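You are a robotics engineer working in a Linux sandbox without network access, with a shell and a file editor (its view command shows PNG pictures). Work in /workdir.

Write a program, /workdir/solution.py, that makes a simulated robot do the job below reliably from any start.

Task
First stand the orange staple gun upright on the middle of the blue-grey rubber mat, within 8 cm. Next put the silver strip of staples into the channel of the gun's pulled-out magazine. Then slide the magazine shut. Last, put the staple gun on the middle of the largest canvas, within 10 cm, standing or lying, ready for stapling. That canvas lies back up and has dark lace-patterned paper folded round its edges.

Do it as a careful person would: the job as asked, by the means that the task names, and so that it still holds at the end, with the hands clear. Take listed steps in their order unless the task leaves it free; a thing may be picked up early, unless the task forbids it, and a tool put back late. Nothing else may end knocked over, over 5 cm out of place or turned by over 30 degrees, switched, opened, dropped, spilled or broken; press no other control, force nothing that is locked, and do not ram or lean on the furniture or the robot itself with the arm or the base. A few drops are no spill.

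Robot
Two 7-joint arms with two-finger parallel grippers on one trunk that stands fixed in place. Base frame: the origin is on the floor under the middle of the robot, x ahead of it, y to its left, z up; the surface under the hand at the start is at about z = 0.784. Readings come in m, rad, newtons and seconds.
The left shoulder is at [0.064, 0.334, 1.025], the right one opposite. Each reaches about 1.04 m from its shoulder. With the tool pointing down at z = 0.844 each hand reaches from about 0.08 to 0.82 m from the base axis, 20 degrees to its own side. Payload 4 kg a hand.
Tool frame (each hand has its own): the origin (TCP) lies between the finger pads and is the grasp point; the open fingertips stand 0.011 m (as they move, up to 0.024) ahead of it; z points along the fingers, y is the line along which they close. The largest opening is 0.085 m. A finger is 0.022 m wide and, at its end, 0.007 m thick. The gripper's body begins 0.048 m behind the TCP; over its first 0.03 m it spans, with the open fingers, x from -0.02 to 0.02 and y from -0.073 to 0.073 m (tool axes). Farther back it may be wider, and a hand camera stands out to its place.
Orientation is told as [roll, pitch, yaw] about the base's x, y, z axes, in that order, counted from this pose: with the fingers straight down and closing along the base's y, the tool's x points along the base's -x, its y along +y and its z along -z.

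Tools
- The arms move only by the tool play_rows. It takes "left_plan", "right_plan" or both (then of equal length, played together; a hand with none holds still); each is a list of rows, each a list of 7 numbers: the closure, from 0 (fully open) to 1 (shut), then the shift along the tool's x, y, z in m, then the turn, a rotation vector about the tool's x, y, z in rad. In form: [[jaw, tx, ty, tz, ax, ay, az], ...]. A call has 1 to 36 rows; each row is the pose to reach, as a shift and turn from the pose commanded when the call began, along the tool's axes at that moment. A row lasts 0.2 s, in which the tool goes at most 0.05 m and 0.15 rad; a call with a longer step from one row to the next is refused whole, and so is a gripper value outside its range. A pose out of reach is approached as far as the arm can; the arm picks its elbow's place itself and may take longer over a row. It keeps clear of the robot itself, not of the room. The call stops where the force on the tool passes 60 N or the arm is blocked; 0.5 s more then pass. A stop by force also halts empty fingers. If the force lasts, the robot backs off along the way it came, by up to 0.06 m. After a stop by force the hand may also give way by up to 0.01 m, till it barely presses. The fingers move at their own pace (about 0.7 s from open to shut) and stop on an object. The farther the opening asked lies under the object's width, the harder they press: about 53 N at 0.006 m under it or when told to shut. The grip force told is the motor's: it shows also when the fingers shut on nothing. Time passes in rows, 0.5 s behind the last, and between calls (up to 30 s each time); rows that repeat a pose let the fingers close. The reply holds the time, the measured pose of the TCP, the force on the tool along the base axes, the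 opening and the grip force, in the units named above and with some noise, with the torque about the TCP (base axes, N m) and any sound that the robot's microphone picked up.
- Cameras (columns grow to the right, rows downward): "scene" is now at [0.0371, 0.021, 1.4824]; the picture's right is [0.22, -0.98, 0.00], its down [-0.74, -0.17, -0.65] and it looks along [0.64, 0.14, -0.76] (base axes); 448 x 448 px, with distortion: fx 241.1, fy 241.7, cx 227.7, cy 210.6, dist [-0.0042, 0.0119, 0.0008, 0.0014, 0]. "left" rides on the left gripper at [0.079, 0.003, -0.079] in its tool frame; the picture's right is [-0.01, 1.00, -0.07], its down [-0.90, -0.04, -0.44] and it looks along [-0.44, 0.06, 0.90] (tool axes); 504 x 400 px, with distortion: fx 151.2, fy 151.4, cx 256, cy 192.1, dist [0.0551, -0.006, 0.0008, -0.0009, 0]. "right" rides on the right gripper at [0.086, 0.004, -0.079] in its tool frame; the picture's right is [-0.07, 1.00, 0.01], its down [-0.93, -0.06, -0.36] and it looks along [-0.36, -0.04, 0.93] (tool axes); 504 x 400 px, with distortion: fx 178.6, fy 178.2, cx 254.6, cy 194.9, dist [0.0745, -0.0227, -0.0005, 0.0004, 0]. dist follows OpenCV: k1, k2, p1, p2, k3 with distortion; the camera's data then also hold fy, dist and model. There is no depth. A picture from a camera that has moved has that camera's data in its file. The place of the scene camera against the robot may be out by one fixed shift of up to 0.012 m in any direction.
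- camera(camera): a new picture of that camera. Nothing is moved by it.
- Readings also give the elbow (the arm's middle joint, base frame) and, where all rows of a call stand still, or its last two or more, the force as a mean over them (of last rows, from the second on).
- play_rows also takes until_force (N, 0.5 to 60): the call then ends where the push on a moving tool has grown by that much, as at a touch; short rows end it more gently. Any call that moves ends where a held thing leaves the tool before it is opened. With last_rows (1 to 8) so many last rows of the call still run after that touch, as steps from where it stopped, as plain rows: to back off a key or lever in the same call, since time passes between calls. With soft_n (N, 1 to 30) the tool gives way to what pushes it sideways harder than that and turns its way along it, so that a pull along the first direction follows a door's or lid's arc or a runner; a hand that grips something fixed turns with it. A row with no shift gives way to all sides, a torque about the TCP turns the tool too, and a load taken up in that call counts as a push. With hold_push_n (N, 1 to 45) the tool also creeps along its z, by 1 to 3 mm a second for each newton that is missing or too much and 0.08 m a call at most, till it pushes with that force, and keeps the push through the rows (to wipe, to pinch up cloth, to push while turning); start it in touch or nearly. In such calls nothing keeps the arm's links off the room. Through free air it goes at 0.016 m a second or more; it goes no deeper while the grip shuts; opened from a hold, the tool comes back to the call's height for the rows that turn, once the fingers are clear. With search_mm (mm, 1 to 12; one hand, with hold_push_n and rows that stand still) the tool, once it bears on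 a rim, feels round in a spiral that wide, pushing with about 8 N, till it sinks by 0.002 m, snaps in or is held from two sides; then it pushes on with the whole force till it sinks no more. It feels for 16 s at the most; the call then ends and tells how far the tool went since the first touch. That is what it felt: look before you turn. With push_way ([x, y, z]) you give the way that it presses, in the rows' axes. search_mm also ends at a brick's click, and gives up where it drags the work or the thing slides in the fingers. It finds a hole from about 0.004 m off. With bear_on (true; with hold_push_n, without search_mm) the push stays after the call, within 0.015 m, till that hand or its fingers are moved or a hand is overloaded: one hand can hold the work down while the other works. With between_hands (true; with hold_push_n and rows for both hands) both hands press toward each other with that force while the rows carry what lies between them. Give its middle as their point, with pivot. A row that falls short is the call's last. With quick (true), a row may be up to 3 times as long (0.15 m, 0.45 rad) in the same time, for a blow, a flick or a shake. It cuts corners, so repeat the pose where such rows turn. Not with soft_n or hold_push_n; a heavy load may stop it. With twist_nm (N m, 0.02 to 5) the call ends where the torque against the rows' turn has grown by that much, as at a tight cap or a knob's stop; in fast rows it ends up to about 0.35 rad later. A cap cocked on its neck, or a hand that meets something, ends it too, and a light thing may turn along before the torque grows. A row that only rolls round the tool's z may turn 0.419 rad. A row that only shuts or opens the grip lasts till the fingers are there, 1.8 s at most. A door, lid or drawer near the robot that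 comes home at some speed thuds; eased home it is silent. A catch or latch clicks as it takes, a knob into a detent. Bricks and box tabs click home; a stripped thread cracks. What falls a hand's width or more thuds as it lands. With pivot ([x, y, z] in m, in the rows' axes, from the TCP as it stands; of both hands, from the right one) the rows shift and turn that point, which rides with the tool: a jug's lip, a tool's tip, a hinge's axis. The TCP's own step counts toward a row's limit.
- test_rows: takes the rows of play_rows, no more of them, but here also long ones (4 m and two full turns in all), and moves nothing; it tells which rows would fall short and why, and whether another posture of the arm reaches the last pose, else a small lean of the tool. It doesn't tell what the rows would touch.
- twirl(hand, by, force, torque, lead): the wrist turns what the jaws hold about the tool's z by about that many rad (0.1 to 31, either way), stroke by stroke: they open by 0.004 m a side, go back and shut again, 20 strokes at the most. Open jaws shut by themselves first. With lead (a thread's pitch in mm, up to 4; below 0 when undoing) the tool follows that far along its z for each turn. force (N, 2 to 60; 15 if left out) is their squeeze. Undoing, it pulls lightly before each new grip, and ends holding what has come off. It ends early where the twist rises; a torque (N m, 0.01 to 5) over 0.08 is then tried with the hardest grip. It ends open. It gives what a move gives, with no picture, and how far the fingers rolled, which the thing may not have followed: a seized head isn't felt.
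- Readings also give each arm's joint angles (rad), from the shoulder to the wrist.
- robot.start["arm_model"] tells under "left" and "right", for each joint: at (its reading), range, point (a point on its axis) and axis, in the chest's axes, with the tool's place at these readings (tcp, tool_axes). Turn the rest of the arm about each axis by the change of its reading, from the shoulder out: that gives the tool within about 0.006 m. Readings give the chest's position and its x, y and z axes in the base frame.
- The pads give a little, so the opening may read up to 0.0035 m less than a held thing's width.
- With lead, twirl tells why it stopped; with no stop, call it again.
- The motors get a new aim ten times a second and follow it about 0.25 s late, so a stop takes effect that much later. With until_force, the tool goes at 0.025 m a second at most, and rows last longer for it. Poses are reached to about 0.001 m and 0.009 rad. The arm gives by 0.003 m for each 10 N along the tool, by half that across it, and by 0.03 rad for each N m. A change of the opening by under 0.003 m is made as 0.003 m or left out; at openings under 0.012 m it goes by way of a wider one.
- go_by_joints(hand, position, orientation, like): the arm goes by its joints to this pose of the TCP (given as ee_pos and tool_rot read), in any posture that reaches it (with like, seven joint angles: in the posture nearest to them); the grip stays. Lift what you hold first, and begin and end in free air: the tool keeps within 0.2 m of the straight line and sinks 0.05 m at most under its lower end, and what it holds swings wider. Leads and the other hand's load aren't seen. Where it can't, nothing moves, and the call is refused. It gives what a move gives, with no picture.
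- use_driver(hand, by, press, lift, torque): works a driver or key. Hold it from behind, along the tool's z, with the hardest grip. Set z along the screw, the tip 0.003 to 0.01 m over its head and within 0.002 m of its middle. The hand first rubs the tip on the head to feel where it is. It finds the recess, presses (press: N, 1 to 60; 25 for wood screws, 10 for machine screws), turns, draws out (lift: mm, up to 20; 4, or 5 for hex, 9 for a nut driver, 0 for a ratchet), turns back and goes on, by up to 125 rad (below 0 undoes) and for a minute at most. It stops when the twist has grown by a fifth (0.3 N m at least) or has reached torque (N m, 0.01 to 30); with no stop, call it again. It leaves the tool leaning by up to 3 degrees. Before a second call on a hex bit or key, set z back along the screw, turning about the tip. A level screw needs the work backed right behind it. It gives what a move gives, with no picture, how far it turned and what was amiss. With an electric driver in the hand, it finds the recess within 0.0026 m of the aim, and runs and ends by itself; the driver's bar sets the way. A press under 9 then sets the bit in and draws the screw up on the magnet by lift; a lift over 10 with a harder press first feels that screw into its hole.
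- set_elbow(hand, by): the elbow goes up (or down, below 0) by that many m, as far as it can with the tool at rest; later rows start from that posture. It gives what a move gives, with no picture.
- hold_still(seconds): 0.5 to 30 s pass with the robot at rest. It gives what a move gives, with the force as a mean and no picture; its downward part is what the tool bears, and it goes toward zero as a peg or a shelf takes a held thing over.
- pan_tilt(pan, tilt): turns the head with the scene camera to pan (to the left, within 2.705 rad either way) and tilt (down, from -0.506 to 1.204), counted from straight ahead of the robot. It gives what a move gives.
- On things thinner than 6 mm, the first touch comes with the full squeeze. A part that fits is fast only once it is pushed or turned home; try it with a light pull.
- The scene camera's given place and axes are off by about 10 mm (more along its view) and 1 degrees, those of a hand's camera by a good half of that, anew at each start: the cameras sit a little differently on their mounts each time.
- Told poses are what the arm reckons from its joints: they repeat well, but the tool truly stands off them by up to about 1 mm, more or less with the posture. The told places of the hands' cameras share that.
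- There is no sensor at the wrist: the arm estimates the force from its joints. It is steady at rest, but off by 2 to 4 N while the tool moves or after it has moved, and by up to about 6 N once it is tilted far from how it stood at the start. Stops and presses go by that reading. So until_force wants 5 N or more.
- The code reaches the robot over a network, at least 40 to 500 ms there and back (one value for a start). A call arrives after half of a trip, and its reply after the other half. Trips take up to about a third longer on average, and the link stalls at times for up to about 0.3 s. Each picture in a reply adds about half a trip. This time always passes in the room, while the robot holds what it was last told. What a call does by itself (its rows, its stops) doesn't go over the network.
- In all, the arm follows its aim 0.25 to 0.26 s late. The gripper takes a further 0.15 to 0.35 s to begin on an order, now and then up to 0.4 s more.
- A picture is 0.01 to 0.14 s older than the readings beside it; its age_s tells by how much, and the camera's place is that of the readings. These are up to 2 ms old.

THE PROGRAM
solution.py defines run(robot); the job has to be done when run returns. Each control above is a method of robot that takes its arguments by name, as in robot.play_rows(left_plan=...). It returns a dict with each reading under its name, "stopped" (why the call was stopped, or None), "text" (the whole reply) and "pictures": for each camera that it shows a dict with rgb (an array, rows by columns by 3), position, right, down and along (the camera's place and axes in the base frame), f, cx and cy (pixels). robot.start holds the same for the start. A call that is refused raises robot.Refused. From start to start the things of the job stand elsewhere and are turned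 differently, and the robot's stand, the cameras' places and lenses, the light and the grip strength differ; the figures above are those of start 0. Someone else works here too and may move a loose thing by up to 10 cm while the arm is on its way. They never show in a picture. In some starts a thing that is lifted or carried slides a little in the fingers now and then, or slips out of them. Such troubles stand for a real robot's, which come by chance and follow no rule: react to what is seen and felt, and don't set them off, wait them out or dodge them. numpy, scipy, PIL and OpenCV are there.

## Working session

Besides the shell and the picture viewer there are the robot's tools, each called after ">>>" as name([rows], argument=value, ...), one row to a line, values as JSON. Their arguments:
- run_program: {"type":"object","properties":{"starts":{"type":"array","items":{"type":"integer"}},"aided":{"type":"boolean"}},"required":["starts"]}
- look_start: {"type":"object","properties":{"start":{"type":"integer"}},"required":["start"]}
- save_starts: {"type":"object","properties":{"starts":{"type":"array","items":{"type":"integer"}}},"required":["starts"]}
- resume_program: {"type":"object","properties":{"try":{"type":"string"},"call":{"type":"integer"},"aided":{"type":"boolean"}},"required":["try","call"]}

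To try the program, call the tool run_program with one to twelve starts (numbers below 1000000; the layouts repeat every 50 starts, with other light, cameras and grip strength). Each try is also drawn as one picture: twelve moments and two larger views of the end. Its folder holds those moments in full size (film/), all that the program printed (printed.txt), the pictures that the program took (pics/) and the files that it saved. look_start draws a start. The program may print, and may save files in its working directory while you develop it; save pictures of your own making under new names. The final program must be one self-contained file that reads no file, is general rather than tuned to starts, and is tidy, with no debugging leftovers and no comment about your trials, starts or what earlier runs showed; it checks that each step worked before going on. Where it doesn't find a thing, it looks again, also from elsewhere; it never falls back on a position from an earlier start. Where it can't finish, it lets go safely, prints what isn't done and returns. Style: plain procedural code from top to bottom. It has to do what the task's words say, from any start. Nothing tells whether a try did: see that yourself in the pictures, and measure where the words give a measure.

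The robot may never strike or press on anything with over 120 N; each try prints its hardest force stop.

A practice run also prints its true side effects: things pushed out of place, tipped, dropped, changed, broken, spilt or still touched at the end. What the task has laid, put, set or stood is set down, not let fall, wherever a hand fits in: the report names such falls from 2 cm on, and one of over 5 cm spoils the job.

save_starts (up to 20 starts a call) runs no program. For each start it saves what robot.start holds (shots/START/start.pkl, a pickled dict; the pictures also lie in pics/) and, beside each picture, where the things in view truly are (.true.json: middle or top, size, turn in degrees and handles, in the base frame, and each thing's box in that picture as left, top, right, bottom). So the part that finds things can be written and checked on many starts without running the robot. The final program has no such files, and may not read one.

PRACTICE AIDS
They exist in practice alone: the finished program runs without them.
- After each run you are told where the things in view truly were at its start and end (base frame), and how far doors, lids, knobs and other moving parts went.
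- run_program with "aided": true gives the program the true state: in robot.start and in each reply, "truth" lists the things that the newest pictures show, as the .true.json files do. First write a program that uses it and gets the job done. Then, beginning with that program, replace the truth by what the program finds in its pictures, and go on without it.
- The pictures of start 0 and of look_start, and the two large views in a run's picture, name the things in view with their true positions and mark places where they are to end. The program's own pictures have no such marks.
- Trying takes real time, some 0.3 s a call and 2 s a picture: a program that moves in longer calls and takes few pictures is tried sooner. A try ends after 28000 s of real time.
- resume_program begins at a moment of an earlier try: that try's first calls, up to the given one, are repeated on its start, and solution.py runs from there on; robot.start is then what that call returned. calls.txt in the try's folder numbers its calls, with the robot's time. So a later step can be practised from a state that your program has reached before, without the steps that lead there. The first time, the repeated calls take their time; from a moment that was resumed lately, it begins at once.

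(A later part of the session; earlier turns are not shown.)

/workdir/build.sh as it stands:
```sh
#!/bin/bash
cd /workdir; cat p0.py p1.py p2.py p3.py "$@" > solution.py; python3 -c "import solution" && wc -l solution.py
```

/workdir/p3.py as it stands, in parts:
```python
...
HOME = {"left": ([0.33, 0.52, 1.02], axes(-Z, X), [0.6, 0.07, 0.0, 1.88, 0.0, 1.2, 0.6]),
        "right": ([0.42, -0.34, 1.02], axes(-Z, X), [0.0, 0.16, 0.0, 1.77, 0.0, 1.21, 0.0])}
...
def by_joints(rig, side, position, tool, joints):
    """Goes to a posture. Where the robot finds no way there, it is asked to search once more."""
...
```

View /workdir/v/a.png

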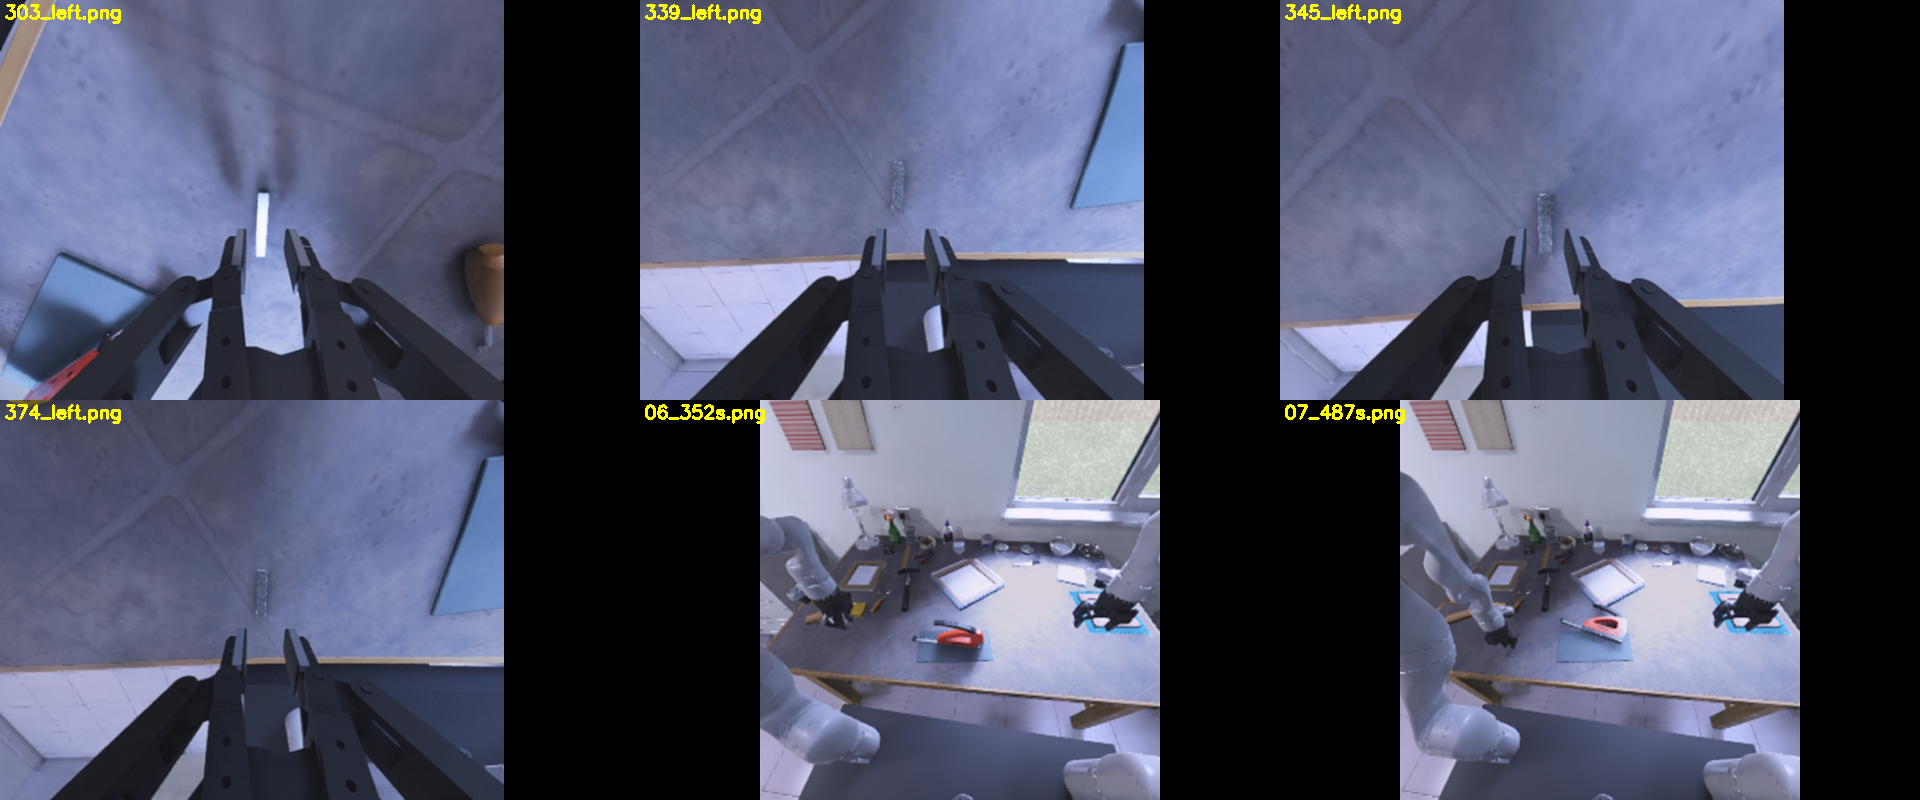

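```bash
cd /workdir && awk '$1>262 && $1<293 && $4!="camera"{printf "%s:%s:%s ", $1,$2,substr($4,1,4)}' runs/067_start40241/calls.txt; cat > e16.py <<'EOF'

def show(rig, tag):
    r = rig.robot.camera(camera='scene')
    cv2.imwrite('p_%s.png' % tag, r['pictures']['scene']['rgb'][..., ::-1])
    print(tag, rig.now['left_ee_pos'], rig.now['left_tool_rot'], rig.now['left_joint angles'], rig.now['left_elbow'])
def do_job(rig):
    SPY.rig = rig; SPY.stack.append('x'); rig.table = 0.774
    rig.now = rig.robot.hold_still(seconds=0.5)
    show(rig, 'a')
    by_joints(rig, 'left', *HOME['left'])
    print(rig.now['text'][:600])
    show(rig, 'b')
EOF
./build.sh dbg.py e16.py
```

```text
267:386.5:play 268:387.3:play 269:388.1:play 270:389.0:play 271:392.1:play 272:393.3:play 273:394.1:play 274:395.6:play 275:396.4:play 276:397.6:play 277:399.5:play 278:403.2:play 279:404.4:play 280:405.6:play 281:407.2:play 282:410.7:play 283:412.1:play 284:412.9:play 285:414.9:play 286:415.9:play 287:418.9:play 288:421.0:play 289:422.4:play 290:423.6:play 291:425.1:play 292:436.7:go_b 1436 solution.py
```

>>> resume_program(try="067_start40241", call=291, aided=true)

```text
start 40241: the program ran to its end; ended at 438 s after 4 calls; force stops 0; side effects: none; picture: runs/068_start40241/film.png
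truly, at the start (base frame, m): staple gun middle [0.549, -0.214, 0.789], turned 171.0 degrees; iron rest top [0.433, 0.092, 0.78], turned -171.0 degrees; strip of staples middle [0.437, 0.499, 0.778], turned -142.0 degrees; staple channel top [0.478, -0.074, 0.792], turned 171.0 degrees; staple magazine middle [0.481, -0.057, 0.792], slid to 0.0948 (shut 0.0, open 0.095); large canvas middle [0.839, 0.082, 0.783], turned -48.0 degrees; silicone iron rest middle [0.433, 0.092, 0.777], turned -171.0 degrees; staple gun lever middle [0.625, -0.2, 0.787], turned to -0.0 degrees (shut 0.0, open 27.0)
truly, at the end (base frame, m): 
truly, parts that move: staple magazine slides from 0 (shut) to 95 (open) mm: 94.8 at the start, 94.8 to 94.9 on the way, 94.9 at the end; staple gun lever turns from 0 (shut) to 27 (open) degrees: -0 at the start, -0 to -0 on the way, -0 at the end
```

```bash
cd /workdir && cut -c1-230 runs/068_start40241/printed.txt
```

```text
   2 pic scene TRUE 
a [0.3598, 0.4479, 0.9107] [0.011, 1.224, 1.579] [-0.496, 1.047, 0.754, 1.658, -0.822, 2.053, -3.061] [0.3788, 0.511, 1.231]
   3 go_by_ L t438 [0.33, 0.5194, 1.0199] F[0.9, -1.6, -1.8] o0.0721/0 q[-0.09  0.09  0.58  1.87 -0.05  1.2   0.68] el1.44   
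time_s: 438.0
left_ee_pos: [0.33, 0.5194, 1.0199]
left_tool_rot: [0.0, -0.003, 3.14]
left_ft_force: [0.9, -1.6, -1.8]
left_wrist_torque: [0.09, -0.27, 0.05]
left_opening: 0.0721
left_finger_force: 0.0
left_joint angles: [-0.089, 0.087, 0.576, 1.868, -0.049, 1.203, 0.682]
left_elbow: [0.1001, 0.34, 1.444]
right_ee_pos: [0.4205, -0.3405, 1.02]
right_tool_rot: [0.0, -0.002, 3.142]
right_ft_force: [-2.1, 1.2, 0.9]
right_wrist_torque: [-0.19, -0.47, -0.13]
right_opening: 0.0848
right_finger_force: 0.0
right_joint angles: [-0.023, 0.159, 0.012, 1.772, -0.002, 1.211, 0.035]
right_elbow: [0.1271, -0.3
   4 pic scene TRUE 
b [0.33, 0.5194, 1.0199] [0.0, -0.003, 3.14] [-0.089, 0.087, 0.576, 1.868, -0.049, 1.203, 0.682] [0.1001, 0.34, 1.444]
END t 438.0 calls 4
                                                                                                                                                                                                                                      
```

```bash
cd /workdir && ls && cat build.sh && ls runs/068_start40241 && wc -l p0.py p1.py p2.py p3.py
```

```text
F.npy
build.sh
cal.pkl
canv.pkl
caps.pkl
caps2.pkl
dbg.py
ds.py
e0.py
e1.py
e10.py
e11.py
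e12.py
e13.py
e14.py
e15.py
e16.py
e2.py
e3.py
e4.py
e5.py
e6.py
e7.py
e8.py
e9.py
ed.py
lg.sh
ls.sh
mc.py
mg.sh
mk.py
mkcaps.py
montage.py
mp.py
old
p0.py
p1.py
p2.py
p3.py
pics
pre.py
runs
shots
sm.sh
solution.py
st.py
start0
t1.py
t10.py
t11.py
t12.py
t13.py
t14.py
t15.py
t16.py
t17.py
t18.py
t19.py
t2.py
t20.py
t21.py
t22.py
t23.py
t24.py
t3.py
t30.py
t31.py
t32.py
t33.py
t34.py
t4.py
t40.py
t41.py
t42.py
t43.py
t44.py
t45.py
t46.py
t5.py
t50.py
t51.py
t52.py
t53.py
t54.py
t55.py
t56.py
t57.py
t58.py
t59.py
t6.py
t60.py
t61.py
t62.py
t63.py
t64.py
t65.py
t66.py
t67.py
t68.py
t69.py
t7.py
t8.py
t9.py
tr.py
v
vis0.py
x1.py
x2.py
x3.py
x4.py
x5.py
x6.py
x7.py
xkin.py
xlib.py
#!/bin/bash
cd /workdir; cat p0.py p1.py p2.py p3.py "$@" > solution.py; python3 -c "import solution" && wc -l solution.py
calls.txt
film
film.png
p_a.png
p_b.png
pics
printed.txt
s002_x.pkl
s004_x.pkl
solution.py
start.pkl
  201 p0.py
  145 p1.py
  188 p2.py
  822 p3.py
 1356 total
```

View /workdir/runs/068_start40241/p_a.png

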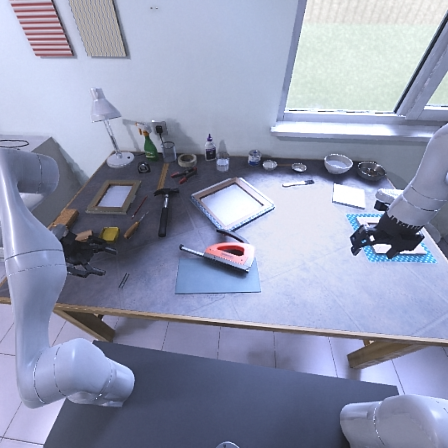

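View /workdir/runs/068_start40241/p_b.png

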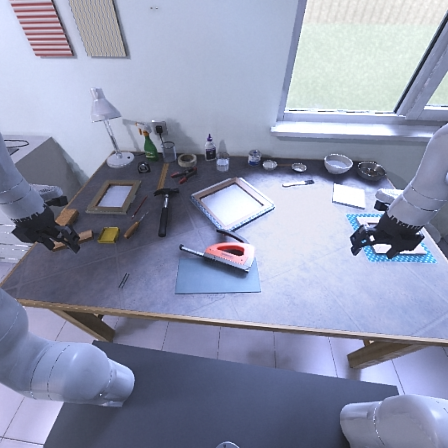

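```bash
cd /workdir && ./build.sh && md5sum solution.py && ls runs/067_start40241/pics | tr '\n' ' ' && sed -n 255,330p runs/067_start40241/calls.txt | cut -c1-170 && cat runs/067_start40241/printed.txt | tail -20
```

```text
1356 solution.py
bf637ad4ab3fed8ae368a2d6e8cd7e23  solution.py
000_left.json 000_left.png 000_right.json 000_right.png 000_scene.json 000_scene.png 007_left.json 007_left.png 011_left.json 011_left.png 015_left.json 015_left.png 018_left.json 018_left.png 022_left.json 022_left.png 025_left.json 025_left.png 032_right.json 032_right.png 036_right.json 036_right.png 039_right.json 039_right.png 043_right.json 043_right.png 046_right.json 046_right.png 054_right.json 054_right.png 058_right.json 058_right.png 061_right.json 061_right.png 067_right.json 067_right.png 071_right.json 071_right.png 074_right.json 074_right.png 078_right.json 078_right.png 094_right.json 094_right.png 100_left.json 100_left.png 104_left.json 104_left.png 105_left.json 105_left.png 106_left.json 106_left.png 107_left.json 107_left.png 112_left.json 112_left.png 114_left.json 114_left.png 115_left.json 115_left.png 116_left.json 116_left.png 119_left.json 119_left.png 120_left.json 120_left.png 121_left.json 121_left.png 122_left.json 122_left.png 147_right.json 147_right.png 152_left.json 152_left.png 156_left.json 156_left.png 157_left.json 157_left.png 158_left.json 158_left.png 159_left.json 159_left.png 164_left.json 164_left.png 165_left.json 165_left.png 166_left.json 166_left.png 167_left.json 167_left.png 171_left.json 171_left.png 172_left.json 172_left.png 173_left.json 173_left.png 174_left.json 174_left.png 199_left.json 199_left.png 200_left.json 200_left.png 201_left.json 201_left.png 202_left.json 202_left.png 205_left.json 205_left.png 206_left.json 206_left.png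 207_left.json 207_left.png 208_left.json 208_left.png 249_right.json 249_right.png 255_left.json 255_left.png 258_left.json 258_left.png 259_left.json 259_left.png 260_left.json 260_left.png 261_left.json 261_left.png 266_left.json 266_left.png 267_left.json 267_left.png 268_left.json 268_left.png 269_left.json 269_left.png 274_left.json 274_left.png 275_left.json 275_left.png 276_left.json 276_left.png 277_left.json 277_left.png 280_left.json 280_left.png 281_left.json 281_left.png 282_left.json 282_left.png 283_left.json 283_left.png 286_left.json 286_left.png 287_left.json 287_left.png 288_left.json 288_left.png 289_left.json 289_left.png 294_left.json 294_left.png 295_left.json 295_left.png 296_left.json 296_left.png 297_left.json 297_left.png 300_left.json 300_left.png 301_left.json 301_left.png 302_left.json 302_left.png 303_left.json 303_left.png 336_left.json 336_left.png 337_left.json 337_left.png 338_left.json 338_left.png 339_left.json 339_left.png 342_left.json 342_left.png 343_left.json 343_left.png 344_left.json 344_left.png 345_left.json 345_left.png 371_left.json 371_left.png 372_left.json 372_left.png 373_left.json 373_left.png 374_left.json 374_left.png 377_left.json 377_left.png 378_left.json 378_left.png 379_left.json 379_left.png 380_left.json 380_left.png 412_right.json 412_right.png 415_right.json 415_right.png 419_right.json 419_right.png 422_right.json 422_right.png 427_right.json 427_right.png 435_right.json 435_right.png 439_right.json 439_right.png 444_right.json 444_right.png 447_right.json 447_right.png 450_right.json 450_right.png 453_right.json 453_right.png 467_right.json 467_right.png 472_left.json 472_left.png 476_left.json 476_left.png 477_left.json 477_left.png 478_left.json 478_left.png 479_left.json 479_left.png 484_left.json 484_left.png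 485_left.json 485_left.png 486_left.json 486_left.png 487_left.json 487_left.png 491_left.json 491_left.png 492_left.json 492_left.png 493_left.json 493_left.png 494_left.json 494_left.png 497_left.json 497_left.png 498_left.json 498_left.png 499_left.json 499_left.png 500_left.json 500_left.png 503_left.json 503_left.png 504_left.json 504_left.png 505_left.json 505_left.png 506_left.json 506_left.png 510_left.json 510_left.png 511_left.json 511_left.png 512_left.json 512_left.png 513_left.json 513_left.png 517_left.json 517_left.png 518_left.json 518_left.png 519_left.json 519_left.png 520_left.json 520_left.png 547_left.json 547_left.png 548_left.json 548_left.png 549_left.json 549_left.png 550_left.json 550_left.png 554_left.json 554_left.png 555_left.json 555_left.png 556_left.json 556_left.png 557_left.json 557_left.png 589_left.json 589_left.png 590_left.json 590_left.png 591_left.json 591_left.png 592_left.json 592_left.png 595_left.json 595_left.png 596_left.json 596_left.png 597_left.json 597_left.png 598_left.json 598_left.png 630_left.json 630_left.png 631_left.json 631_left.png 632_left.json 632_left.png 633_left.json 633_left.png 637_left.json 637_left.png 638_left.json 638_left.png 639_left.json 639_left.png 640_left.json 640_left.png 668_left.json 668_left.png 669_left.json 669_left.png 670_left.json 670_left.png 671_left.json 671_left.png 674_left.json 674_left.png 675_left.json 675_left.png 676_left.json 676_left.png 677_left.json 677_left.png 694_left.json 694_left.png 695_left.json 695_left.png 696_left.json 696_left.png 697_left.json 697_left.png 706_left.json 706_left.png 709_left.json 709_left.png 710_left.json 710_left.png 711_left.json 711_left.png 712_left.json 712_left.png 717_right.json 717_right.png 734_right.json 734_right.png 737_right.json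 737_right.png 740_right.json 740_right.png 746_right.json 746_right.png 766_right.json 766_right.png 255 375.4 s play_rows
256 376.5 s hold_still
257 376.6 s camera
258 376.8 s camera
259 377.0 s camera
260 377.2 s camera
261 381.0 s play_rows
262 382.1 s hold_still
263 382.2 s camera
264 382.4 s camera
265 382.6 s camera
266 382.8 s camera
267 386.5 s play_rows
268 387.3 s play_rows
269 388.1 s play_rows
270 389.0 s play_rows
271 392.1 s play_rows
272 393.3 s play_rows
273 394.1 s play_rows
274 395.6 s play_rows
275 396.4 s play_rows
276 397.6 s play_rows
277 399.5 s play_rows
278 403.2 s play_rows
279 404.4 s play_rows
280 405.6 s play_rows
281 407.2 s play_rows
282 410.7 s play_rows
283 412.1 s play_rows
284 412.9 s play_rows
285 414.9 s play_rows
286 415.9 s play_rows
287 418.9 s play_rows
288 421.0 s play_rows
289 422.4 s play_rows
290 423.6 s play_rows
291 425.1 s play_rows
292 436.7 s go_by_joints
293 438.4 s play_rows
294 439.6 s play_rows
295 440.7 s hold_still
296 440.9 s camera
297 441.1 s camera
298 441.3 s camera
299 441.4 s camera
300 445.3 s play_rows
301 446.4 s hold_still
302 446.6 s camera
303 446.8 s camera
304 446.9 s camera
305 447.1 s camera
306 450.7 s play_rows
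307 451.7 s play_rows
308 452.6 s play_rows
309 455.7 s play_rows
310 456.9 s play_rows
311 457.7 s play_rows
312 458.5 s play_rows
313 459.4 s play_rows
314 460.2 s play_rows
315 461.0 s play_rows
316 462.4 s play_rows
317 463.2 s play_rows
318 464.5 s play_rows
319 465.3 s play_rows
320 466.3 s play_rows
321 467.1 s play_rows
322 468.0 s play_rows
323 468.8 s play_rows
324 469.6 s play_rows
325 472.5 s play_rows
326 474.1 s play_rows
327 474.9 s play_rows
328 476.3 s play_rows
329 477.4 s hold_still
330 477.5 s camera
Setback while loading the strip: the left hand lost its hold
Setback while loading the strip: the left hand lost its hold
Setback while loading the strip: the left hand lost its hold
Setback while standing the gun on the mat: the right hand lost its hold
```

```bash
cd /workdir && cat p3.py
```

```text
# ---------------------------------------------------------------- moving and looking
# rig holds the robot, its newest readings, and all that has been found out so far.
# A posture is (position, axes, joint angles).

FINGERTIP = 0.024
UPPER_ARM, FOREARM, HAND = 0.42, 0.314, 0.31
LOADED_REACH = 0.942
SHOULDER = np.array([0.064, -0.334, 1.025])
LEFT_SHOULDER = SHOULDER * [1, -1, 1]
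HOME = {"left": ([0.33, 0.52, 1.02], axes(-Z, X), [0.6, 0.07, 0.0, 1.88, 0.0, 1.2, 0.6]),
        "right": ([0.42, -0.34, 1.02], axes(-Z, X), [0.0, 0.16, 0.0, 1.77, 0.0, 1.21, 0.0])}
OUT_OF_SIDE_GRIP = [([0.7, -0.2, 1.1], axes(X, [0, -0.91, 0.42]), [0.39, 0.55, 0.02, 2.15, -0.4, -1.15, -0.98]),
                    ([0.65, -0.34, 1.08], axes([1, 0, -1], [1, -1, 1]), [-0.07, 0.21, -0.05, 1.81, 0.0, 0.33, -0.56])]
ELBOW_OUT = ([0.5, -0.36, 1.05], axes(-Z, Y), [-0.8, 0.65, -1.34, 1.43, 0.63, 1.55, 1.07])


class Setback(Exception):
    """A step didn't work out."""


def require(condition, complaint):
    if not condition:
        raise Setback(complaint)


def hand(rig, side):
    tool = Rotation.from_euler("xyz", rig.now[side + "_tool_rot"]).as_matrix() @ DOWN
    return np.array(rig.now[side + "_ee_pos"]), tool


def note_strip_under_hand(rig):
    """Keeps in mind where the strip left the fingers; from now on it may lie on any face."""
    position, tool = hand(rig, "left")
    rig.strip = flat(position) + (rig.table + STRIP_HEIGHT) * Z, unit(flat(tool[:, 0]))
    rig.face_in_doubt = True


def play(rig, side, shift=0 * Z, spin=0 * Z, step=0.04, **stop):
    """Shifts and turns a hand along the base's axes. Returns why it was stopped, or None."""
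    count = min(36, 1 + int(max(norm(shift) / step, norm(spin) / 0.13)))
    whole = (np.array([shift, spin]) @ hand(rig, side)[1]).ravel()
    rows = [[rig.jaw[side]] + (whole * k / count).tolist() for k in range(1, count + 1)]
    rig.now = rig.robot.play_rows(**{side + "_plan": rows}, **stop)
    if rig.trail[side] and (rig.now[side + "_opening"] < 0.004 or "left the tool" in str(rig.now["stopped"])):
        rig.trail[side] = []
        if side == "left":
            note_strip_under_hand(rig)
        raise Setback(f"the {side} hand lost its hold")
    return rig.now["stopped"]


def move(rig, side, position, tool, step=0.04, slack=0.012):
    """Goes straight to a pose through free air, rolling the way round that the wrist allows."""
    here, now = hand(rig, side)
    spin = turn_of(tool @ now.T)
    roll = spin @ now[:, 2] * (1 if side == "left" else -1)
    if abs(roll) > max(0.5, 0.9 * norm(spin)) and abs(rig.now[side + "_joint angles"][6] + roll) > np.pi + 0.1:
        spin *= 1 - 2 * np.pi / norm(spin)
    if rig.trail[side]:
        rig.trail[side].append((here, now))
    for share in ([1.0] if norm(spin) < 4.5 else [0.5, 0.5]):
        stopped = play(rig, side, share * (position - here), share * spin, step)
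        require(not stopped, f"the {side} hand ran into something")
    here, now = hand(rig, side)
    require(max(norm(position - here), 0.15 * norm(turn_of(tool @ now.T))) < slack, f"the {side} hand fell short")


def settle(rig, side, position, tool):
    """Goes to a pose as exactly as the arm can. Part of each miss is chance, so only part is made up for."""
    move(rig, side, position, tool, step=0.01)
    for _ in range(4):
        here, now = hand(rig, side)
        if norm(position - here) < 0.0004 and norm(turn_of(tool @ now.T)) < 0.008:
            break
        play(rig, side, 0.6 * (position - here), 0.6 * turn_of(tool @ now.T))


def touch(rig, side, shift, force, step):
    """Moves by shift until something is in the way, and returns whether it was. A touch has to be felt twice."""
    goal = hand(rig, side)[0] + shift
    left_to_go = np.inf
    for _ in range(8):
        stopped = play(rig, side, goal - hand(rig, side)[0], step=step, until_force=force)
        if not stopped:
            return False
        require("blocked" not in stopped, f"the {side} arm is blocked")
        before, left_to_go = left_to_go, (goal - hand(rig, side)[0]) @ unit(shift)
        if before - left_to_go < 0.0012:
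            break
    return True


def rise(rig, side):
    """Lifts a hand above all that stands on the table."""
    lack = rig.table + 0.21 - hand(rig, side)[0][2]
    if lack > 0.005:
        play(rig, side, lack * Z)


def travel(rig, side, position, tool):
    """Goes up, across and down to a pose."""
    rise(rig, side)
    move(rig, side, position + max(0.0, rig.table + 0.21 - position[2]) * Z, tool)
    move(rig, side, position, tool)


def by_joints(rig, side, position, tool, joints):
    """Goes to a posture. Where the robot finds no way there, it is asked to search once more."""
    angles = Rotation.from_matrix(tool @ DOWN).as_euler("xyz")
    order = dict(hand=side, position=np.array(position).tolist(), orientation=angles.tolist(), like=joints)
    try:
        rig.now = rig.robot.go_by_joints(**order)
    except rig.robot.Refused:
        rig.now = rig.robot.go_by_joints(**order)
    require(not rig.now["stopped"], f"the {side} arm ran into something")


def go_home(rig, side):
    rise(rig, side)
    position, tool = hand(rig, side)
    if side == "right" and tool[2, 2] > -0.6 and tool[2, 0] < 0.7:
        move(rig, side, np.array([min(position[0], 0.7), max(position[1], -0.02), rig.table + 0.28]), tool, slack=1)
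        for posture in OUT_OF_SIDE_GRIP:
            by_joints(rig, side, *posture)
    elif side == "right" and tool[2, 2] > -0.6:
        by_joints(rig, side, *ELBOW_OUT)
    if norm(position - HOME[side][0]) > 0.005:
        by_joints(rig, side, *HOME[side])


def set_jaws(rig, side, closure):
    rig.jaw[side], rig.trail[side] = closure, []
    play(rig, side)


def grasp(rig, side):
    """Shuts the jaws and returns the width that they hold. From here on the hand's trail is kept."""
    set_jaws(rig, side, 1.0)
    require(rig.now[side + "_opening"] > 0.004, f"the {side} hand shut on nothing")
    rig.trail[side] = [hand(rig, side)]
    return rig.now[side + "_opening"]


def open_by(rig, side, spare):
    set_jaws(rig, side, max(0.0, 1 - (rig.now[side + "_opening"] + spare) / 0.085))


def release(rig, side, spare):
    """Opens the jaws by so much, and draws the hand straight back."""
    open_by(rig, side, spare)
    play(rig, side, -0.06 * hand(rig, side)[1][:, 2], step=0.015)


def let_go(rig, side):
    """Takes what a hand holds back the way it came, sets it down, and takes the hand out of the way."""
    if rig.trail[side]:
        for pose in rig.trail[side][:0:-1]:
            move(rig, side, *pose, step=0.02, slack=1)
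        touch(rig, side, -0.08 * Z, 7, 0.003)
        open_by(rig, side, 0.009)
    if hand(rig, side)[0][2] < rig.table + 0.17:
        release(rig, side, max(0.0, (0.02 if side == "left" else 0.046) - rig.now[side + "_opening"]))
    go_home(rig, side)


def picture(rig, side, shots=1):
    """The view of a hand's camera; the mean of several shots has less grain."""
    rig.now = rig.robot.hold_still(seconds=0.5)
    taken = [rig.robot.camera(camera=side)["pictures"][side] for _ in range(shots)]
    mean = np.mean([shot["rgb"] for shot in taken], 0).round()
    view = corrected(make_view(dict(taken[-1], rgb=mean)), rig.error[side])
    view["free"] = past_gripper(view, *hand(rig, side), rig.now[side + "_opening"])
    mark_orange(view)
    return view


def leaning(ahead, tilt):
    """A tool that points down, tilted by so many degrees toward ahead, where its camera is."""
    return axes(np.sin(np.radians(tilt)) * ahead - np.cos(np.radians(tilt)) * Z, ahead)


def look_at(rig, side, spot, distance, facing, tilt, shots=1):
    """A hand's picture of a spot on the table, from a distance, facing and tilted by so many degrees."""
    tool = leaning(heading(np.radians(facing)), tilt)
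    rig.jaw[side] = 0.0
    move(rig, side, flat(spot) + rig.table * Z - tool @ [0.08 - 0.14 * distance, 0, distance - 0.08], tool, slack=1)
    return picture(rig, side, shots)


# ---------------------------------------------------------------- finding the things

SURVEY = {"left": [((0.45, 0.12), 0.32, -80, 15), ((0.42, 0.30), 0.20, -80, 0), ((0.36, 0.25), 0.25, 0, -15),
                   ((0.58, 0.25), 0.28, 0, 30), ((0.45, 0.20), 0.20, 90, -10), ((0.42, 0.36), 0.28, 90, 20)],
          "right": [((0.52, -0.14), 0.30, 80, 20), ((0.61, -0.23), 0.30, 0, 30), ((0.47, -0.31), 0.20, 0, -15),
                    ((0.49, -0.17), 0.20, -60, -10), ((0.49, -0.23), 0.28, -80, 12)]}


def survey(rig):
    """Looks over the table with each hand, which also tells how its camera sits and how high the table is."""
    for side in HOME:
        by_joints(rig, side, *HOME[side])
    views, heights = [], []
    for side, looks in SURVEY.items():
        taken = [look_at(rig, side, *look) for look in looks]
        error, height, agreeing = calibrate(taken, rig.table)
        require(agreeing > 40, f"the {side} camera shows too little of the table")
        rig.error[side] = rig.error[side] + error
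        views += [corrected(view, error) for view in taken]
        heights.append(height)
        go_home(rig, side)
    rig.table, rig.views = np.mean(heights), views


def in_reach(spot):
    return np.clip(spot, [0.35, -0.5, 0], [1.0, 0.3, 2])


def find_gun(rig):
    """Looks for the gun where it was last seen, then all over the table. Returns the view that shows it."""
    last_seen = [at(rig.gun, GUN_MIDDLE)] if rig.gun else []
    looks = [(0.0, 0, 12), (-0.15, 70, 20), (0.0, -35, 30)]
    if rig.gun and stands(rig.gun):
        looks = looks[1:] + looks[:1]
    for spot in last_seen + [(0.5, -0.25, 0), (0.5, 0.1, 0), (0.8, 0.0, 0)]:
        for ahead, facing, tilt in looks:
            view = look_at(rig, "right", in_reach(spot) + ahead * X, 0.38, facing, tilt if spot[0] < 0.68 else 35)
            gun, match = search_gun(view, rig.table)
            if match > 0.74:
                rig.gun = gun
                return view
            if match > 0.55:
                spot = at(gun, GUN_MIDDLE)
    raise Setback("the staple gun can't be found")


def find_flat_thing(rig, thing, x, views=()):
    """(middle, angle) of the mat or the canvas: from the views at hand, else from looks across the table at x."""
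    for y, facing in product((0.0, -0.25, 0.25), (15, -25)):
        spot = np.array([x, y, rig.table + thing.height])
        if not views:
            spot = find_rectangle([look_at(rig, "right", spot, 0.42, facing, 35)], thing, spot, 0.3)[0]
            views = [look_at(rig, "right", in_reach(spot), 0.38, facing, 35)]
        middle, angle, score = find_rectangle(views, thing, spot, 0.3)
        if score > thing.least:
            return middle, angle
        views = ()
    raise Setback(f"the {thing.name} can't be found")


def follow(view, thing, place):
    """The place of the mat or the canvas, renewed if the view shows that it has been moved."""
    there, nearby = (find_rectangle([view], thing, place[0], reach) for reach in (0.01, 0.13))
    return nearby[:2] if nearby[2] > max(0.5, there[2] + 0.17) else place


def likely_strips(rig, views, centre, half):
    """(middle, direction) of what may be the strip within the left hand's reach, the likeliest first."""
    found = find_strips(views, flat(centre) + (rig.table + STRIP_HEIGHT) * Z, half, 30)
    return [(middle, heading(angle)) for middle, angle, score in found
            if score > 0.18 and middle[0] > 0.24 and norm(flat(middle - LEFT_SHOULDER)) < 0.7][:4]


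# ---------------------------------------------------------------- carrying the gun
# A grip is the pose of the right tool in the gun's own axes.

THICKNESS = 0.025
BASE_HEIGHT = 0.046
HEAD_GRIP = np.array([-0.068, 0.0, 0.065]), axes([0.927, 0, -0.375], Z)
LEVER_FROM_FRONT = np.array([-0.022, 0.0, 0.131]), HEAD_GRIP[1]
LEVER_FROM_ABOVE = np.array([-0.002, 0.0, 0.136]), axes(-Z, -X)


def upright(origin, angle):
    return origin, axes(Z, heading(angle))


def upper_side(gun):
    return np.sign(gun[1][2, 1])


def gap(points, gun, start, end):
    """Least level distance from points to a stretch of the gun's length."""
    local = within((gun[0], axes(Z, gun[1][:, 0])), np.reshape(points, (-1, 3)))
    return np.hypot(local[:, 0] - np.clip(local[:, 0], start, end), local[:, 1]).min(initial=1.0)


def room_at_strip(gun, middle, way):
    """How far the left hand stays from the standing gun as it takes the strip with its camera toward way."""
    side = np.cross(Z, way)
    body = middle + np.array([0.025 * side, -0.025 * side, -0.003 * way, 0.075 * way])
    tips = middle + np.array([0.02 * way, -0.02 * way, 0.015 * side, -0.015 * side])
    return min(gap(body, gun, -0.08, 0.1) - 0.06, gap(tips, gun, 0.0, 0.2) - 0.018)


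def place_on_mat(rig):
    """A pose near the mat's middle, magazine to the left, that both arms reach and that leaves room round it."""
    middle, angle = rig.mat
    clutter = find_clutter(rig.views, middle + 0.1 * Y)
    clutter = clutter[norm(within(rig.gun, clutter) - [0.06, 0, 0.04], axis=1) > 0.19]

    def worth(gun):
        room = min(0.03, gap(clutter, gun, -0.1, 0.24) - 0.02)
        if rig.strip:
            room += min(0.025, max(room_at_strip(gun, rig.strip[0], sign * rig.strip[1]) for sign in (1, -1)))
        cramp = max(0, 0.067 - at(gun, [0, 0.323, 0])[0]) + max(0, 0.32 - norm(at(gun, [-0.4, 0, 0.19]) - SHOULDER))
        return 3 * room - 2 * cramp - 0.5 * norm(at(gun, [0.015, 0, 0]) - middle) - 0.06 * abs(gun[1][0, 0])

    offsets = [d for d in level_grid(0 * Z, 0.05, 0.01).reshape(-1, 3)
               if norm(d) < 0.051 and abs(d @ heading(angle + np.pi / 2)) < 0.045]
    return max((upright(middle + d, a) for d, a in product(offsets, np.radians(range(70, 101, 5)))), key=worth)


def place_on_canvas(rig, grip):
    """A pose near the canvas's middle that the loaded arm reaches and in which the gun fits inside the frame."""
    middle, angle = rig.canvas
    box = list(product((-0.093, 0.108), (-0.013, 0.013), (0.0, 0.15)))
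    roll, height = (0.0, 0.0) if stands(rig.gun) else (upper_side(rig.gun) * np.pi / 2, 0.014)
    back_to_front = np.pi * (grip[1][0, 2] < 0)

    def worth(gun):
        corners = within(upright(middle, angle), at(gun, box))
        position, tool = compose(gun, grip)
        wrist = position - HAND * tool[:, 2]
        strain = max(0.0, norm(flat(position - SHOULDER)) - LOADED_REACH, norm(flat(wrist - SHOULDER)) - 0.69)
        off_middle = norm(flat(at(gun, GUN_MIDDLE) - middle))
        return -min(np.abs(corners[:, :2]).max(), 0.125) - 5 * strain - 0.1 * off_middle

    facings = azimuth(middle - SHOULDER) + back_to_front + np.radians(range(-20, 26, 5))
    frames = [turn(facing * Z) @ turn(roll * X) for facing in facings]
    spots = level_grid(flat(middle) + (rig.table + height) * Z, 0.06, 0.005).reshape(-1, 3)
    return max(((spot - flat(frame @ GUN_MIDDLE), frame) for spot, frame in product(spots, frames)), key=worth)


def come_up_to_gun(rig, grip, short):
    """Brings the right hand just short of a grip, and makes sure that the gun is still there."""
< truncated lines 338-477 >
# ---------------------------------------------------------------- working the magazine

FINE_SHOTS = 4


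def reach_for_cap(rig, behind, closure):
    """The right hand holds the gun's head, and the left fingertips stand so far behind the gun's middle."""
    gun, tool = rig.gun, leaning(rig.gun[1][:, 0], -22)
    come_from_front(rig, HEAD_GRIP)
    require(norm(rig.gun[0] - gun[0]) < 0.015, "the gun is no longer where it stood")
    rig.jaw["left"] = closure
    for height, step in ((0.05, 0.04), (0.014, 0.015)):
        move(rig, "left", at(gun, [behind, 0, height]) - tool @ [-0.011, 0, FINGERTIP], tool, step)
    grip_gun(rig, HEAD_GRIP, THICKNESS)


def pull_magazine(rig, lack, force):
    rear = rig.gun[1][:, 0]
    reach_for_cap(rig, max(0.1, CHANNEL_END - lack - 0.001), 0.45)
    set_jaws(rig, "left", 0.8)
    play(rig, "left", (lack + 0.004) * rear, step=0.004, until_force=force)
    release(rig, "left", 0.02)
    leave_gun(rig, 0.03)


def look_from_behind(rig):
    """Measures the standing gun from above its magazine, closer and closer. Returns the closest view."""
    rig.jaw["left"] = 0.0
    for go, spot, swing, shots in ((travel, [0.21, 0, 0.2], 0.05, 1), (move, [0.165, 0, 0.08], 0.01, FINE_SHOTS)):
        go(rig, "left", at(rig.gun, spot), axes(-Z, rig.gun[1][:, 0]))
        view = picture(rig, "left", shots)
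        gun, match = fit_gun(view, rig.gun, [0.02, 0.02, 0.001, 0.005, 0.005, swing])
        require(match > 0.55, "the gun is no longer where it stood")
        rig.gun = upright(flat(gun[0]) + rig.mat[0][2] * Z, azimuth(gun[1][:, 0]))
    return view


def look_into_channel(rig):
    """Returns whether the strip lies in the channel. A magazine that has slid in is first pulled out again."""
    for allowed, force in ((0.0045, 15), (0.0065, 25), (0.0065, 45)):
        view = look_from_behind(rig)
        gun, score = centre_on_channel(view, rig.gun, 0.014, 0.06)
        lack = CHANNEL_END - channel_end(view, gun)
        if lack < allowed:
            require(score > 1.2, "the open channel doesn't show")
            rig.gun = gun
            return speckle_in_channel(view, gun) > 0.007
        pull_magazine(rig, lack, force)
    raise Setback("the magazine doesn't come right out")


# ---------------------------------------------------------------- handling the strip

LEFT_FIELD = np.array([0.5, 0.25, 0.0])
STRIP_JUTS = 0.004
OVER_CHANNEL = 0.152


def hover_over_strip(rig, middle, way):
    """Closes in on what may be the strip, and measures it from just above. Returns whether it is the strip."""
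    def worth(d):
        room = min(room_at_strip(rig.gun, middle + k * rig.gun[1][:, 0], d) for k in (0, 0.05, 0.1, 0.2))
        return min(room, 0.03) + 0.003 * d @ heading(1.0)

    way = max((way, -way), key=worth)
    if room_at_strip(rig.gun, middle, way) < -0.025:
        return False
    rig.jaw["left"] = 0.68
    travel(rig, "left", middle + 0.11 * Z, axes(-Z, way))
    for least, height in ((0.28, 0.04), (0.45, None)):
        view = without_magazine(picture(rig, "left", FINE_SHOTS), rig.gun)
        middle, angle, score = find_strips([view], middle, 0.02)[0]
        if score < least or abs(heading(angle) @ way) < 0.9:
            return False
        way = heading(angle) * np.sign(heading(angle) @ way)
        rig.strip = middle, way
        rig.cramped = room_at_strip(rig.gun, middle, way) < 0
        require(not rig.cramped, "the strip lies too close to the gun")
        if height:
            move(rig, "left", middle + height * Z, axes(-Z, way))
    rig.face_in_doubt |= score < 0.9
    return True


def find_strip(rig):
    """Ends just above the strip. Where it isn't found, the hand looks round its last place, then farther."""
    if rig.strip and hover_over_strip(rig, *rig.strip):
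        return
    last_seen = [(rig.strip[0], 0.14)] if rig.strip else []
    for centre, half in last_seen + [(at(rig.gun, [0.22, 0, 0]), 0.14), (LEFT_FIELD, 0.32)]:
        rise(rig, "left")
        looks = [(centre + (half - 0.14) * heading(np.radians(a)) / 2, 0.29, a, 5) for a in (90, 10, -70)]
        views = [without_magazine(look_at(rig, "left", *look, FINE_SHOTS), rig.gun) for look in looks]
        if any(hover_over_strip(rig, *guess) for guess in likely_strips(rig, views, centre, half)):
            return
    raise Setback("the strip of staples can't be found")


def drag_from_mat(rig):
    """Draws the strip under the shut fingertips away from the mat's edge, which keeps the fingers too high."""
    mat, position = upright(*rig.mat), hand(rig, "left")[0]
    away = unit(flat(position - at(mat, np.clip(within(mat, position)[0], -0.08, 0.08) * X)))
    touch(rig, "left", -0.01 * Z, 6, 0.002)
    for shift in (-0.001 * Z, 0.025 * away, 0.01 * Z):
        play(rig, "left", shift, step=0.005)
    note_strip_under_hand(rig)


def grasp_strip(rig):
    """Grasps the strip by its sides, with its lower half jutting out below the fingertips. Returns its width."""
    find_strip(rig)
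    middle, way = rig.strip
    tool = axes(-Z, way)
    settle(rig, "left", middle + 0.005 * way + (FINGERTIP + 0.011) * Z, tool)
    require(touch(rig, "left", -0.03 * Z, 6, 0.002), "the table isn't felt under the strip")
    position = hand(rig, "left")[0]
    on_bare_table = abs(position[2] - FINGERTIP - rig.table) < 0.003
    if on_bare_table:
        rig.gun = flat(rig.gun[0]) + (position[2] - FINGERTIP + MAT.height) * Z, rig.gun[1]
    settle(rig, "left", position + STRIP_JUTS * Z, tool)
    set_jaws(rig, "left", 1.0)
    if rig.now["left_opening"] < 0.004 and not on_bare_table:
        drag_from_mat(rig)
    width = grasp(rig, "left")
    require(0.007 < width < 0.0135, "the fingers don't hold the strip by its sides")
    return width


def crown_is_up(rig):
    """Lets go of the lying strip and feels with one fingertip whether it is closed on top."""
    position, tool = hand(rig, "left")
    open_by(rig, "left", 0.007)
    move(rig, "left", position + 0.009 * Z, tool, step=0.01)
    settle(rig, "left", position + (rig.now["left_opening"] / 2 + 0.0033) * tool[:, 1] + 0.009 * Z, tool)
    touch(rig, "left", -0.01 * Z, 6, 0.001)
    return hand(rig, "left")[0][2] > position[2] + 0.0015


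def lift_strip(rig):
    """Lifts the held strip and takes it clear of the gun."""
    position, tool = hand(rig, "left")
    play(rig, "left", (rig.table + 0.067 - position[2]) * Z, step=0.015)
    u, w, height = within(rig.gun, hand(rig, "left")[0])
    if u < 0.23:
        move(rig, "left", at(rig.gun, [0.24, np.clip(w, -0.12, 0.12), height]), tool, step=0.03)


def take_strip(rig):
    """Picks the strip up. Returns whether its crown is up."""
    right_way_up = grasp_strip(rig) > 0.0098
    if right_way_up and rig.face_in_doubt:
        closed = crown_is_up(rig)
        right_way_up = grasp_strip(rig) > 0.0098 and closed
    lift_strip(rig)
    return right_way_up


def free_spot(rig):
    """A spot on the bare table with room for the left hand to lean over to the left."""
    field = LEFT_FIELD + rig.table * Z
    clutter = find_clutter(rig.views, field + 0.08 * Y)

    def room(spot):
        near_gun = gap(np.linspace(spot - 0.1 * Y, spot, 5), rig.gun, -0.1, 0.2)
        near_mat = gap(spot, upright(*rig.mat), -0.11, 0.11) - 0.03
        near_clutter = gap(clutter, upright(spot, np.pi / 2), 0.0, 0.18)
        behind_gun = within(rig.gun, spot)[0] > 0.14
        return behind_gun, min(0.09, near_gun, near_mat, near_clutter) - 0.05 * norm(spot - field)

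    spots = level_grid(field, 0.22, 0.02).reshape(-1, 3)
    return max(spots[np.abs(spots[:, 0] - 0.47) < 0.12], key=room)


def lay_strip_aside(rig):
    """Lays the held strip down where there is room. Returns the spot on the table."""
    spot, way = free_spot(rig), np.copysign(1, hand(rig, "left")[1][0, 0]) * X
    move(rig, "left", spot + 0.005 * way + 0.067 * Z, axes(-Z, way), step=0.03)
    require(touch(rig, "left", -0.05 * Z, 6, 0.003), "the table isn't felt under the strip")
    spot = hand(rig, "left")[0] - 0.005 * way - (FINGERTIP + STRIP_JUTS) * Z
    note_strip_under_hand(rig)
    release(rig, "left", 0.015)
    return spot


def roll_strip(rig):
    """Lays the held strip aside, takes it by its ends and rolls it on to its next face."""
    first, last, pinch = leaning(-Y, -17), leaning(-Y, 70), [-0.004, 0, 0.021]
    spot = lay_strip_aside(rig)
    rig.jaw["left"] = 0.05
    move(rig, "left", spot + 0.04 * Z - first @ pinch, first)
    settle(rig, "left", spot + 0.004 * Z - first @ pinch, first)
    require(grasp(rig, "left") > 0.05, "the fingers don't hold the strip by its ends")
    for tool in (first, last):
        move(rig, "left", spot + 0.02 * Z - tool @ pinch, tool, step=0.01)
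    require(touch(rig, "left", -0.03 * Z, 6, 0.002), "the table isn't felt under the strip")
    open_by(rig, "left", 0.012)
    go_home(rig, "left")


def clear_channel(rig):
    """Pinches just over the channel's walls. A strip that sticks up there isn't seated, and is laid aside."""
    tool = axes(-Z, rig.gun[1][:, 0])
    for height in WALL_TOP + np.arange(-0.002, 0.005, 0.001):
        set_jaws(rig, "left", 0.2)
        settle(rig, "left", at(rig.gun, [OVER_CHANNEL, 0, height + FINGERTIP]), tool)
        set_jaws(rig, "left", 1.0)
        if not 0.015 < rig.now["left_opening"] < 0.019:
            break
    if rig.now["left_opening"] > 0.004:
        grasp(rig, "left")
        lift_strip(rig)
        lay_strip_aside(rig)


def seat_strip(rig):
    """Brings the strip in from behind the magazine, lines it up by sight and lets go once it is in the channel."""
    height, tool = within(rig.gun, hand(rig, "left")[0])[2], axes(-Z, rig.gun[1][:, 0])
    move(rig, "left", at(rig.gun, [0.24, 0, height]), tool, step=0.03)
    for aside in (0.0, 0.0, 0.001, -0.001):
        move(rig, "left", at(rig.gun, [OVER_CHANNEL, 0, height]), tool, step=0.02)
        view = picture(rig, "left", FINE_SHOTS)
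        outline = at(hand(rig, "left"), list(product((-0.04, 0.03), (-0.0065, 0.0065), (0.02, 0.028))))
        cv2.fillConvexPoly(view["free"], cv2.convexHull(np.round(project(view, outline)).astype(np.int32)), 0)
        rig.gun, score = centre_on_channel(view, rig.gun, 0.005, 0.0)
        require(score > 1.1, "the channel doesn't show under the strip")
        seat = at(rig.gun, [OVER_CHANNEL, aside, WALL_TOP + FINGERTIP + 0.0005])
        settle(rig, "left", seat + (STRIP_JUTS + 0.002) * Z, tool)
        touch(rig, "left", (seat[2] - hand(rig, "left")[0][2]) * Z, 7, 0.001)
        if hand(rig, "left")[0][2] < seat[2] + 0.0012:
            note_strip_under_hand(rig)
            return release(rig, "left", 0.009)
    raise Setback("the strip doesn't sink into the channel")


# ---------------------------------------------------------------- the job

STEPS = ["standing the gun on the mat", "loading the strip", "shutting the magazine", "putting the gun on the canvas"]


def ready_on_mat(rig):
    """Whether the gun stands on the mat's middle with its magazine toward the left hand."""
    return stands(rig.gun) and norm(flat(rig.gun[0] - rig.mat[0])) < 0.07 and rig.gun[1][1, 0] > 0.85


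def bring_to_mat(rig):
    origin, frame = place_on_mat(rig)
    if stands(rig.gun):
        carry_level(rig, LEVER_FROM_ABOVE, (origin, frame))
    else:
        stand_up_by_handle(rig, (origin, frame if upper_side(rig.gun) > 0 else turn(np.pi * Z) @ frame))


def stand_gun_on_mat(rig):
    for _ in range(4):
        rig.mat = follow(find_gun(rig), MAT, rig.mat)
        if ready_on_mat(rig) and not rig.cramped:
            return go_home(rig, "right")
        bring_to_mat(rig)
        rig.cramped = False
    raise Setback("the gun doesn't stand on the middle of the mat")


def load_strip(rig):
    loaded = look_into_channel(rig)
    if rig.face_in_doubt and gap(rig.strip[0], rig.gun, 0.1, 0.21) < 0.025:
        clear_channel(rig)
        loaded = look_into_channel(rig)
    if loaded:
        return
    for _ in range(9):
        if take_strip(rig):
            seat_strip(rig)
            return require(look_into_channel(rig), "the strip doesn't lie flat in the channel")
        roll_strip(rig)
    raise Setback("the strip doesn't come to lie with its crown up")


def shut_magazine(rig):
    """Pushes the magazine's cap home, harder each time until the catch clicks."""
    rear = rig.gun[1][:, 0]
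    reach_for_cap(rig, 0.215, 1.0)
    start = hand(rig, "left")[0]
    for way, force in ((0.107, 15), (0.112, 25), (0.12, 45)):
        play(rig, "left", ((start - hand(rig, "left")[0]) @ rear - way) * rear, step=0.005, until_force=force)
        rig.shut = "click" in rig.now["text"]
        if rig.shut:
            break
    play(rig, "left", 0.06 * rear, step=0.02)
    leave_gun(rig, 0.03)
    require(rig.shut, "the magazine didn't click shut")


def put_gun_on_canvas(rig):
    """A gun that offers no grip from the robot's side is first stood on the mat again."""
    rig.canvas = find_flat_thing(rig, CANVAS, 0.83)
    for times_set_down in range(5):
        rig.canvas = follow(find_gun(rig), CANVAS, rig.canvas)
        if times_set_down and norm(flat(at(rig.gun, GUN_MIDDLE) - rig.canvas[0])) < 0.085:
            return go_home(rig, "right")
        outward = flat(rig.gun[0] - SHOULDER)
        if stands(rig.gun):
            grip, offered = LEVER_FROM_FRONT, outward @ rig.gun[1][:, 0] > 0
        else:
            grip, offered = base_grip(rig.gun), norm(outward) > 0.62
        if offered:
            carry_level(rig, grip, place_on_canvas(rig, grip))
        else:
            bring_to_mat(rig)
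    raise Setback("the gun isn't on the middle of the canvas")


def do_job(rig):
    if not rig.views:
        survey(rig)
        rig.strip = next(iter(likely_strips(rig, rig.views, LEFT_FIELD, 0.32)), None)
    if not rig.mat:
        rig.mat = find_flat_thing(rig, MAT, 0.47, rig.views)
    if not rig.shut:
        rig.done = 0
        stand_gun_on_mat(rig)
        rig.done = 1
        load_strip(rig)
        rig.done = 2
        shut_magazine(rig)
    rig.done = 3
    put_gun_on_canvas(rig)


def run(robot):
    rig = SimpleNamespace(robot=robot, now=robot.start, table=0.784, jaw={"left": 0.0, "right": 0.0},
                          trail={"left": [], "right": []}, error=dict.fromkeys(HOME, np.zeros(6)),
                          views=[], strip=None, mat=None, canvas=None, gun=None, grip=None,
                          face_in_doubt=False, cramped=False, shut=False, done=0)
    for _ in range(14):
        try:
            return do_job(rig)
        except (Setback, robot.Refused) as why:
            print(f"Setback while {STEPS[rig.done]}: {why}")
        for side in ("left", "right", "left", "right"):
            try:
                let_go(rig, side)
            except (Setback, robot.Refused) as why:
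                print(f"While taking the {side} hand away: {why}")
    print("Not done: " + ", ".join(STEPS[rig.done:]))
```

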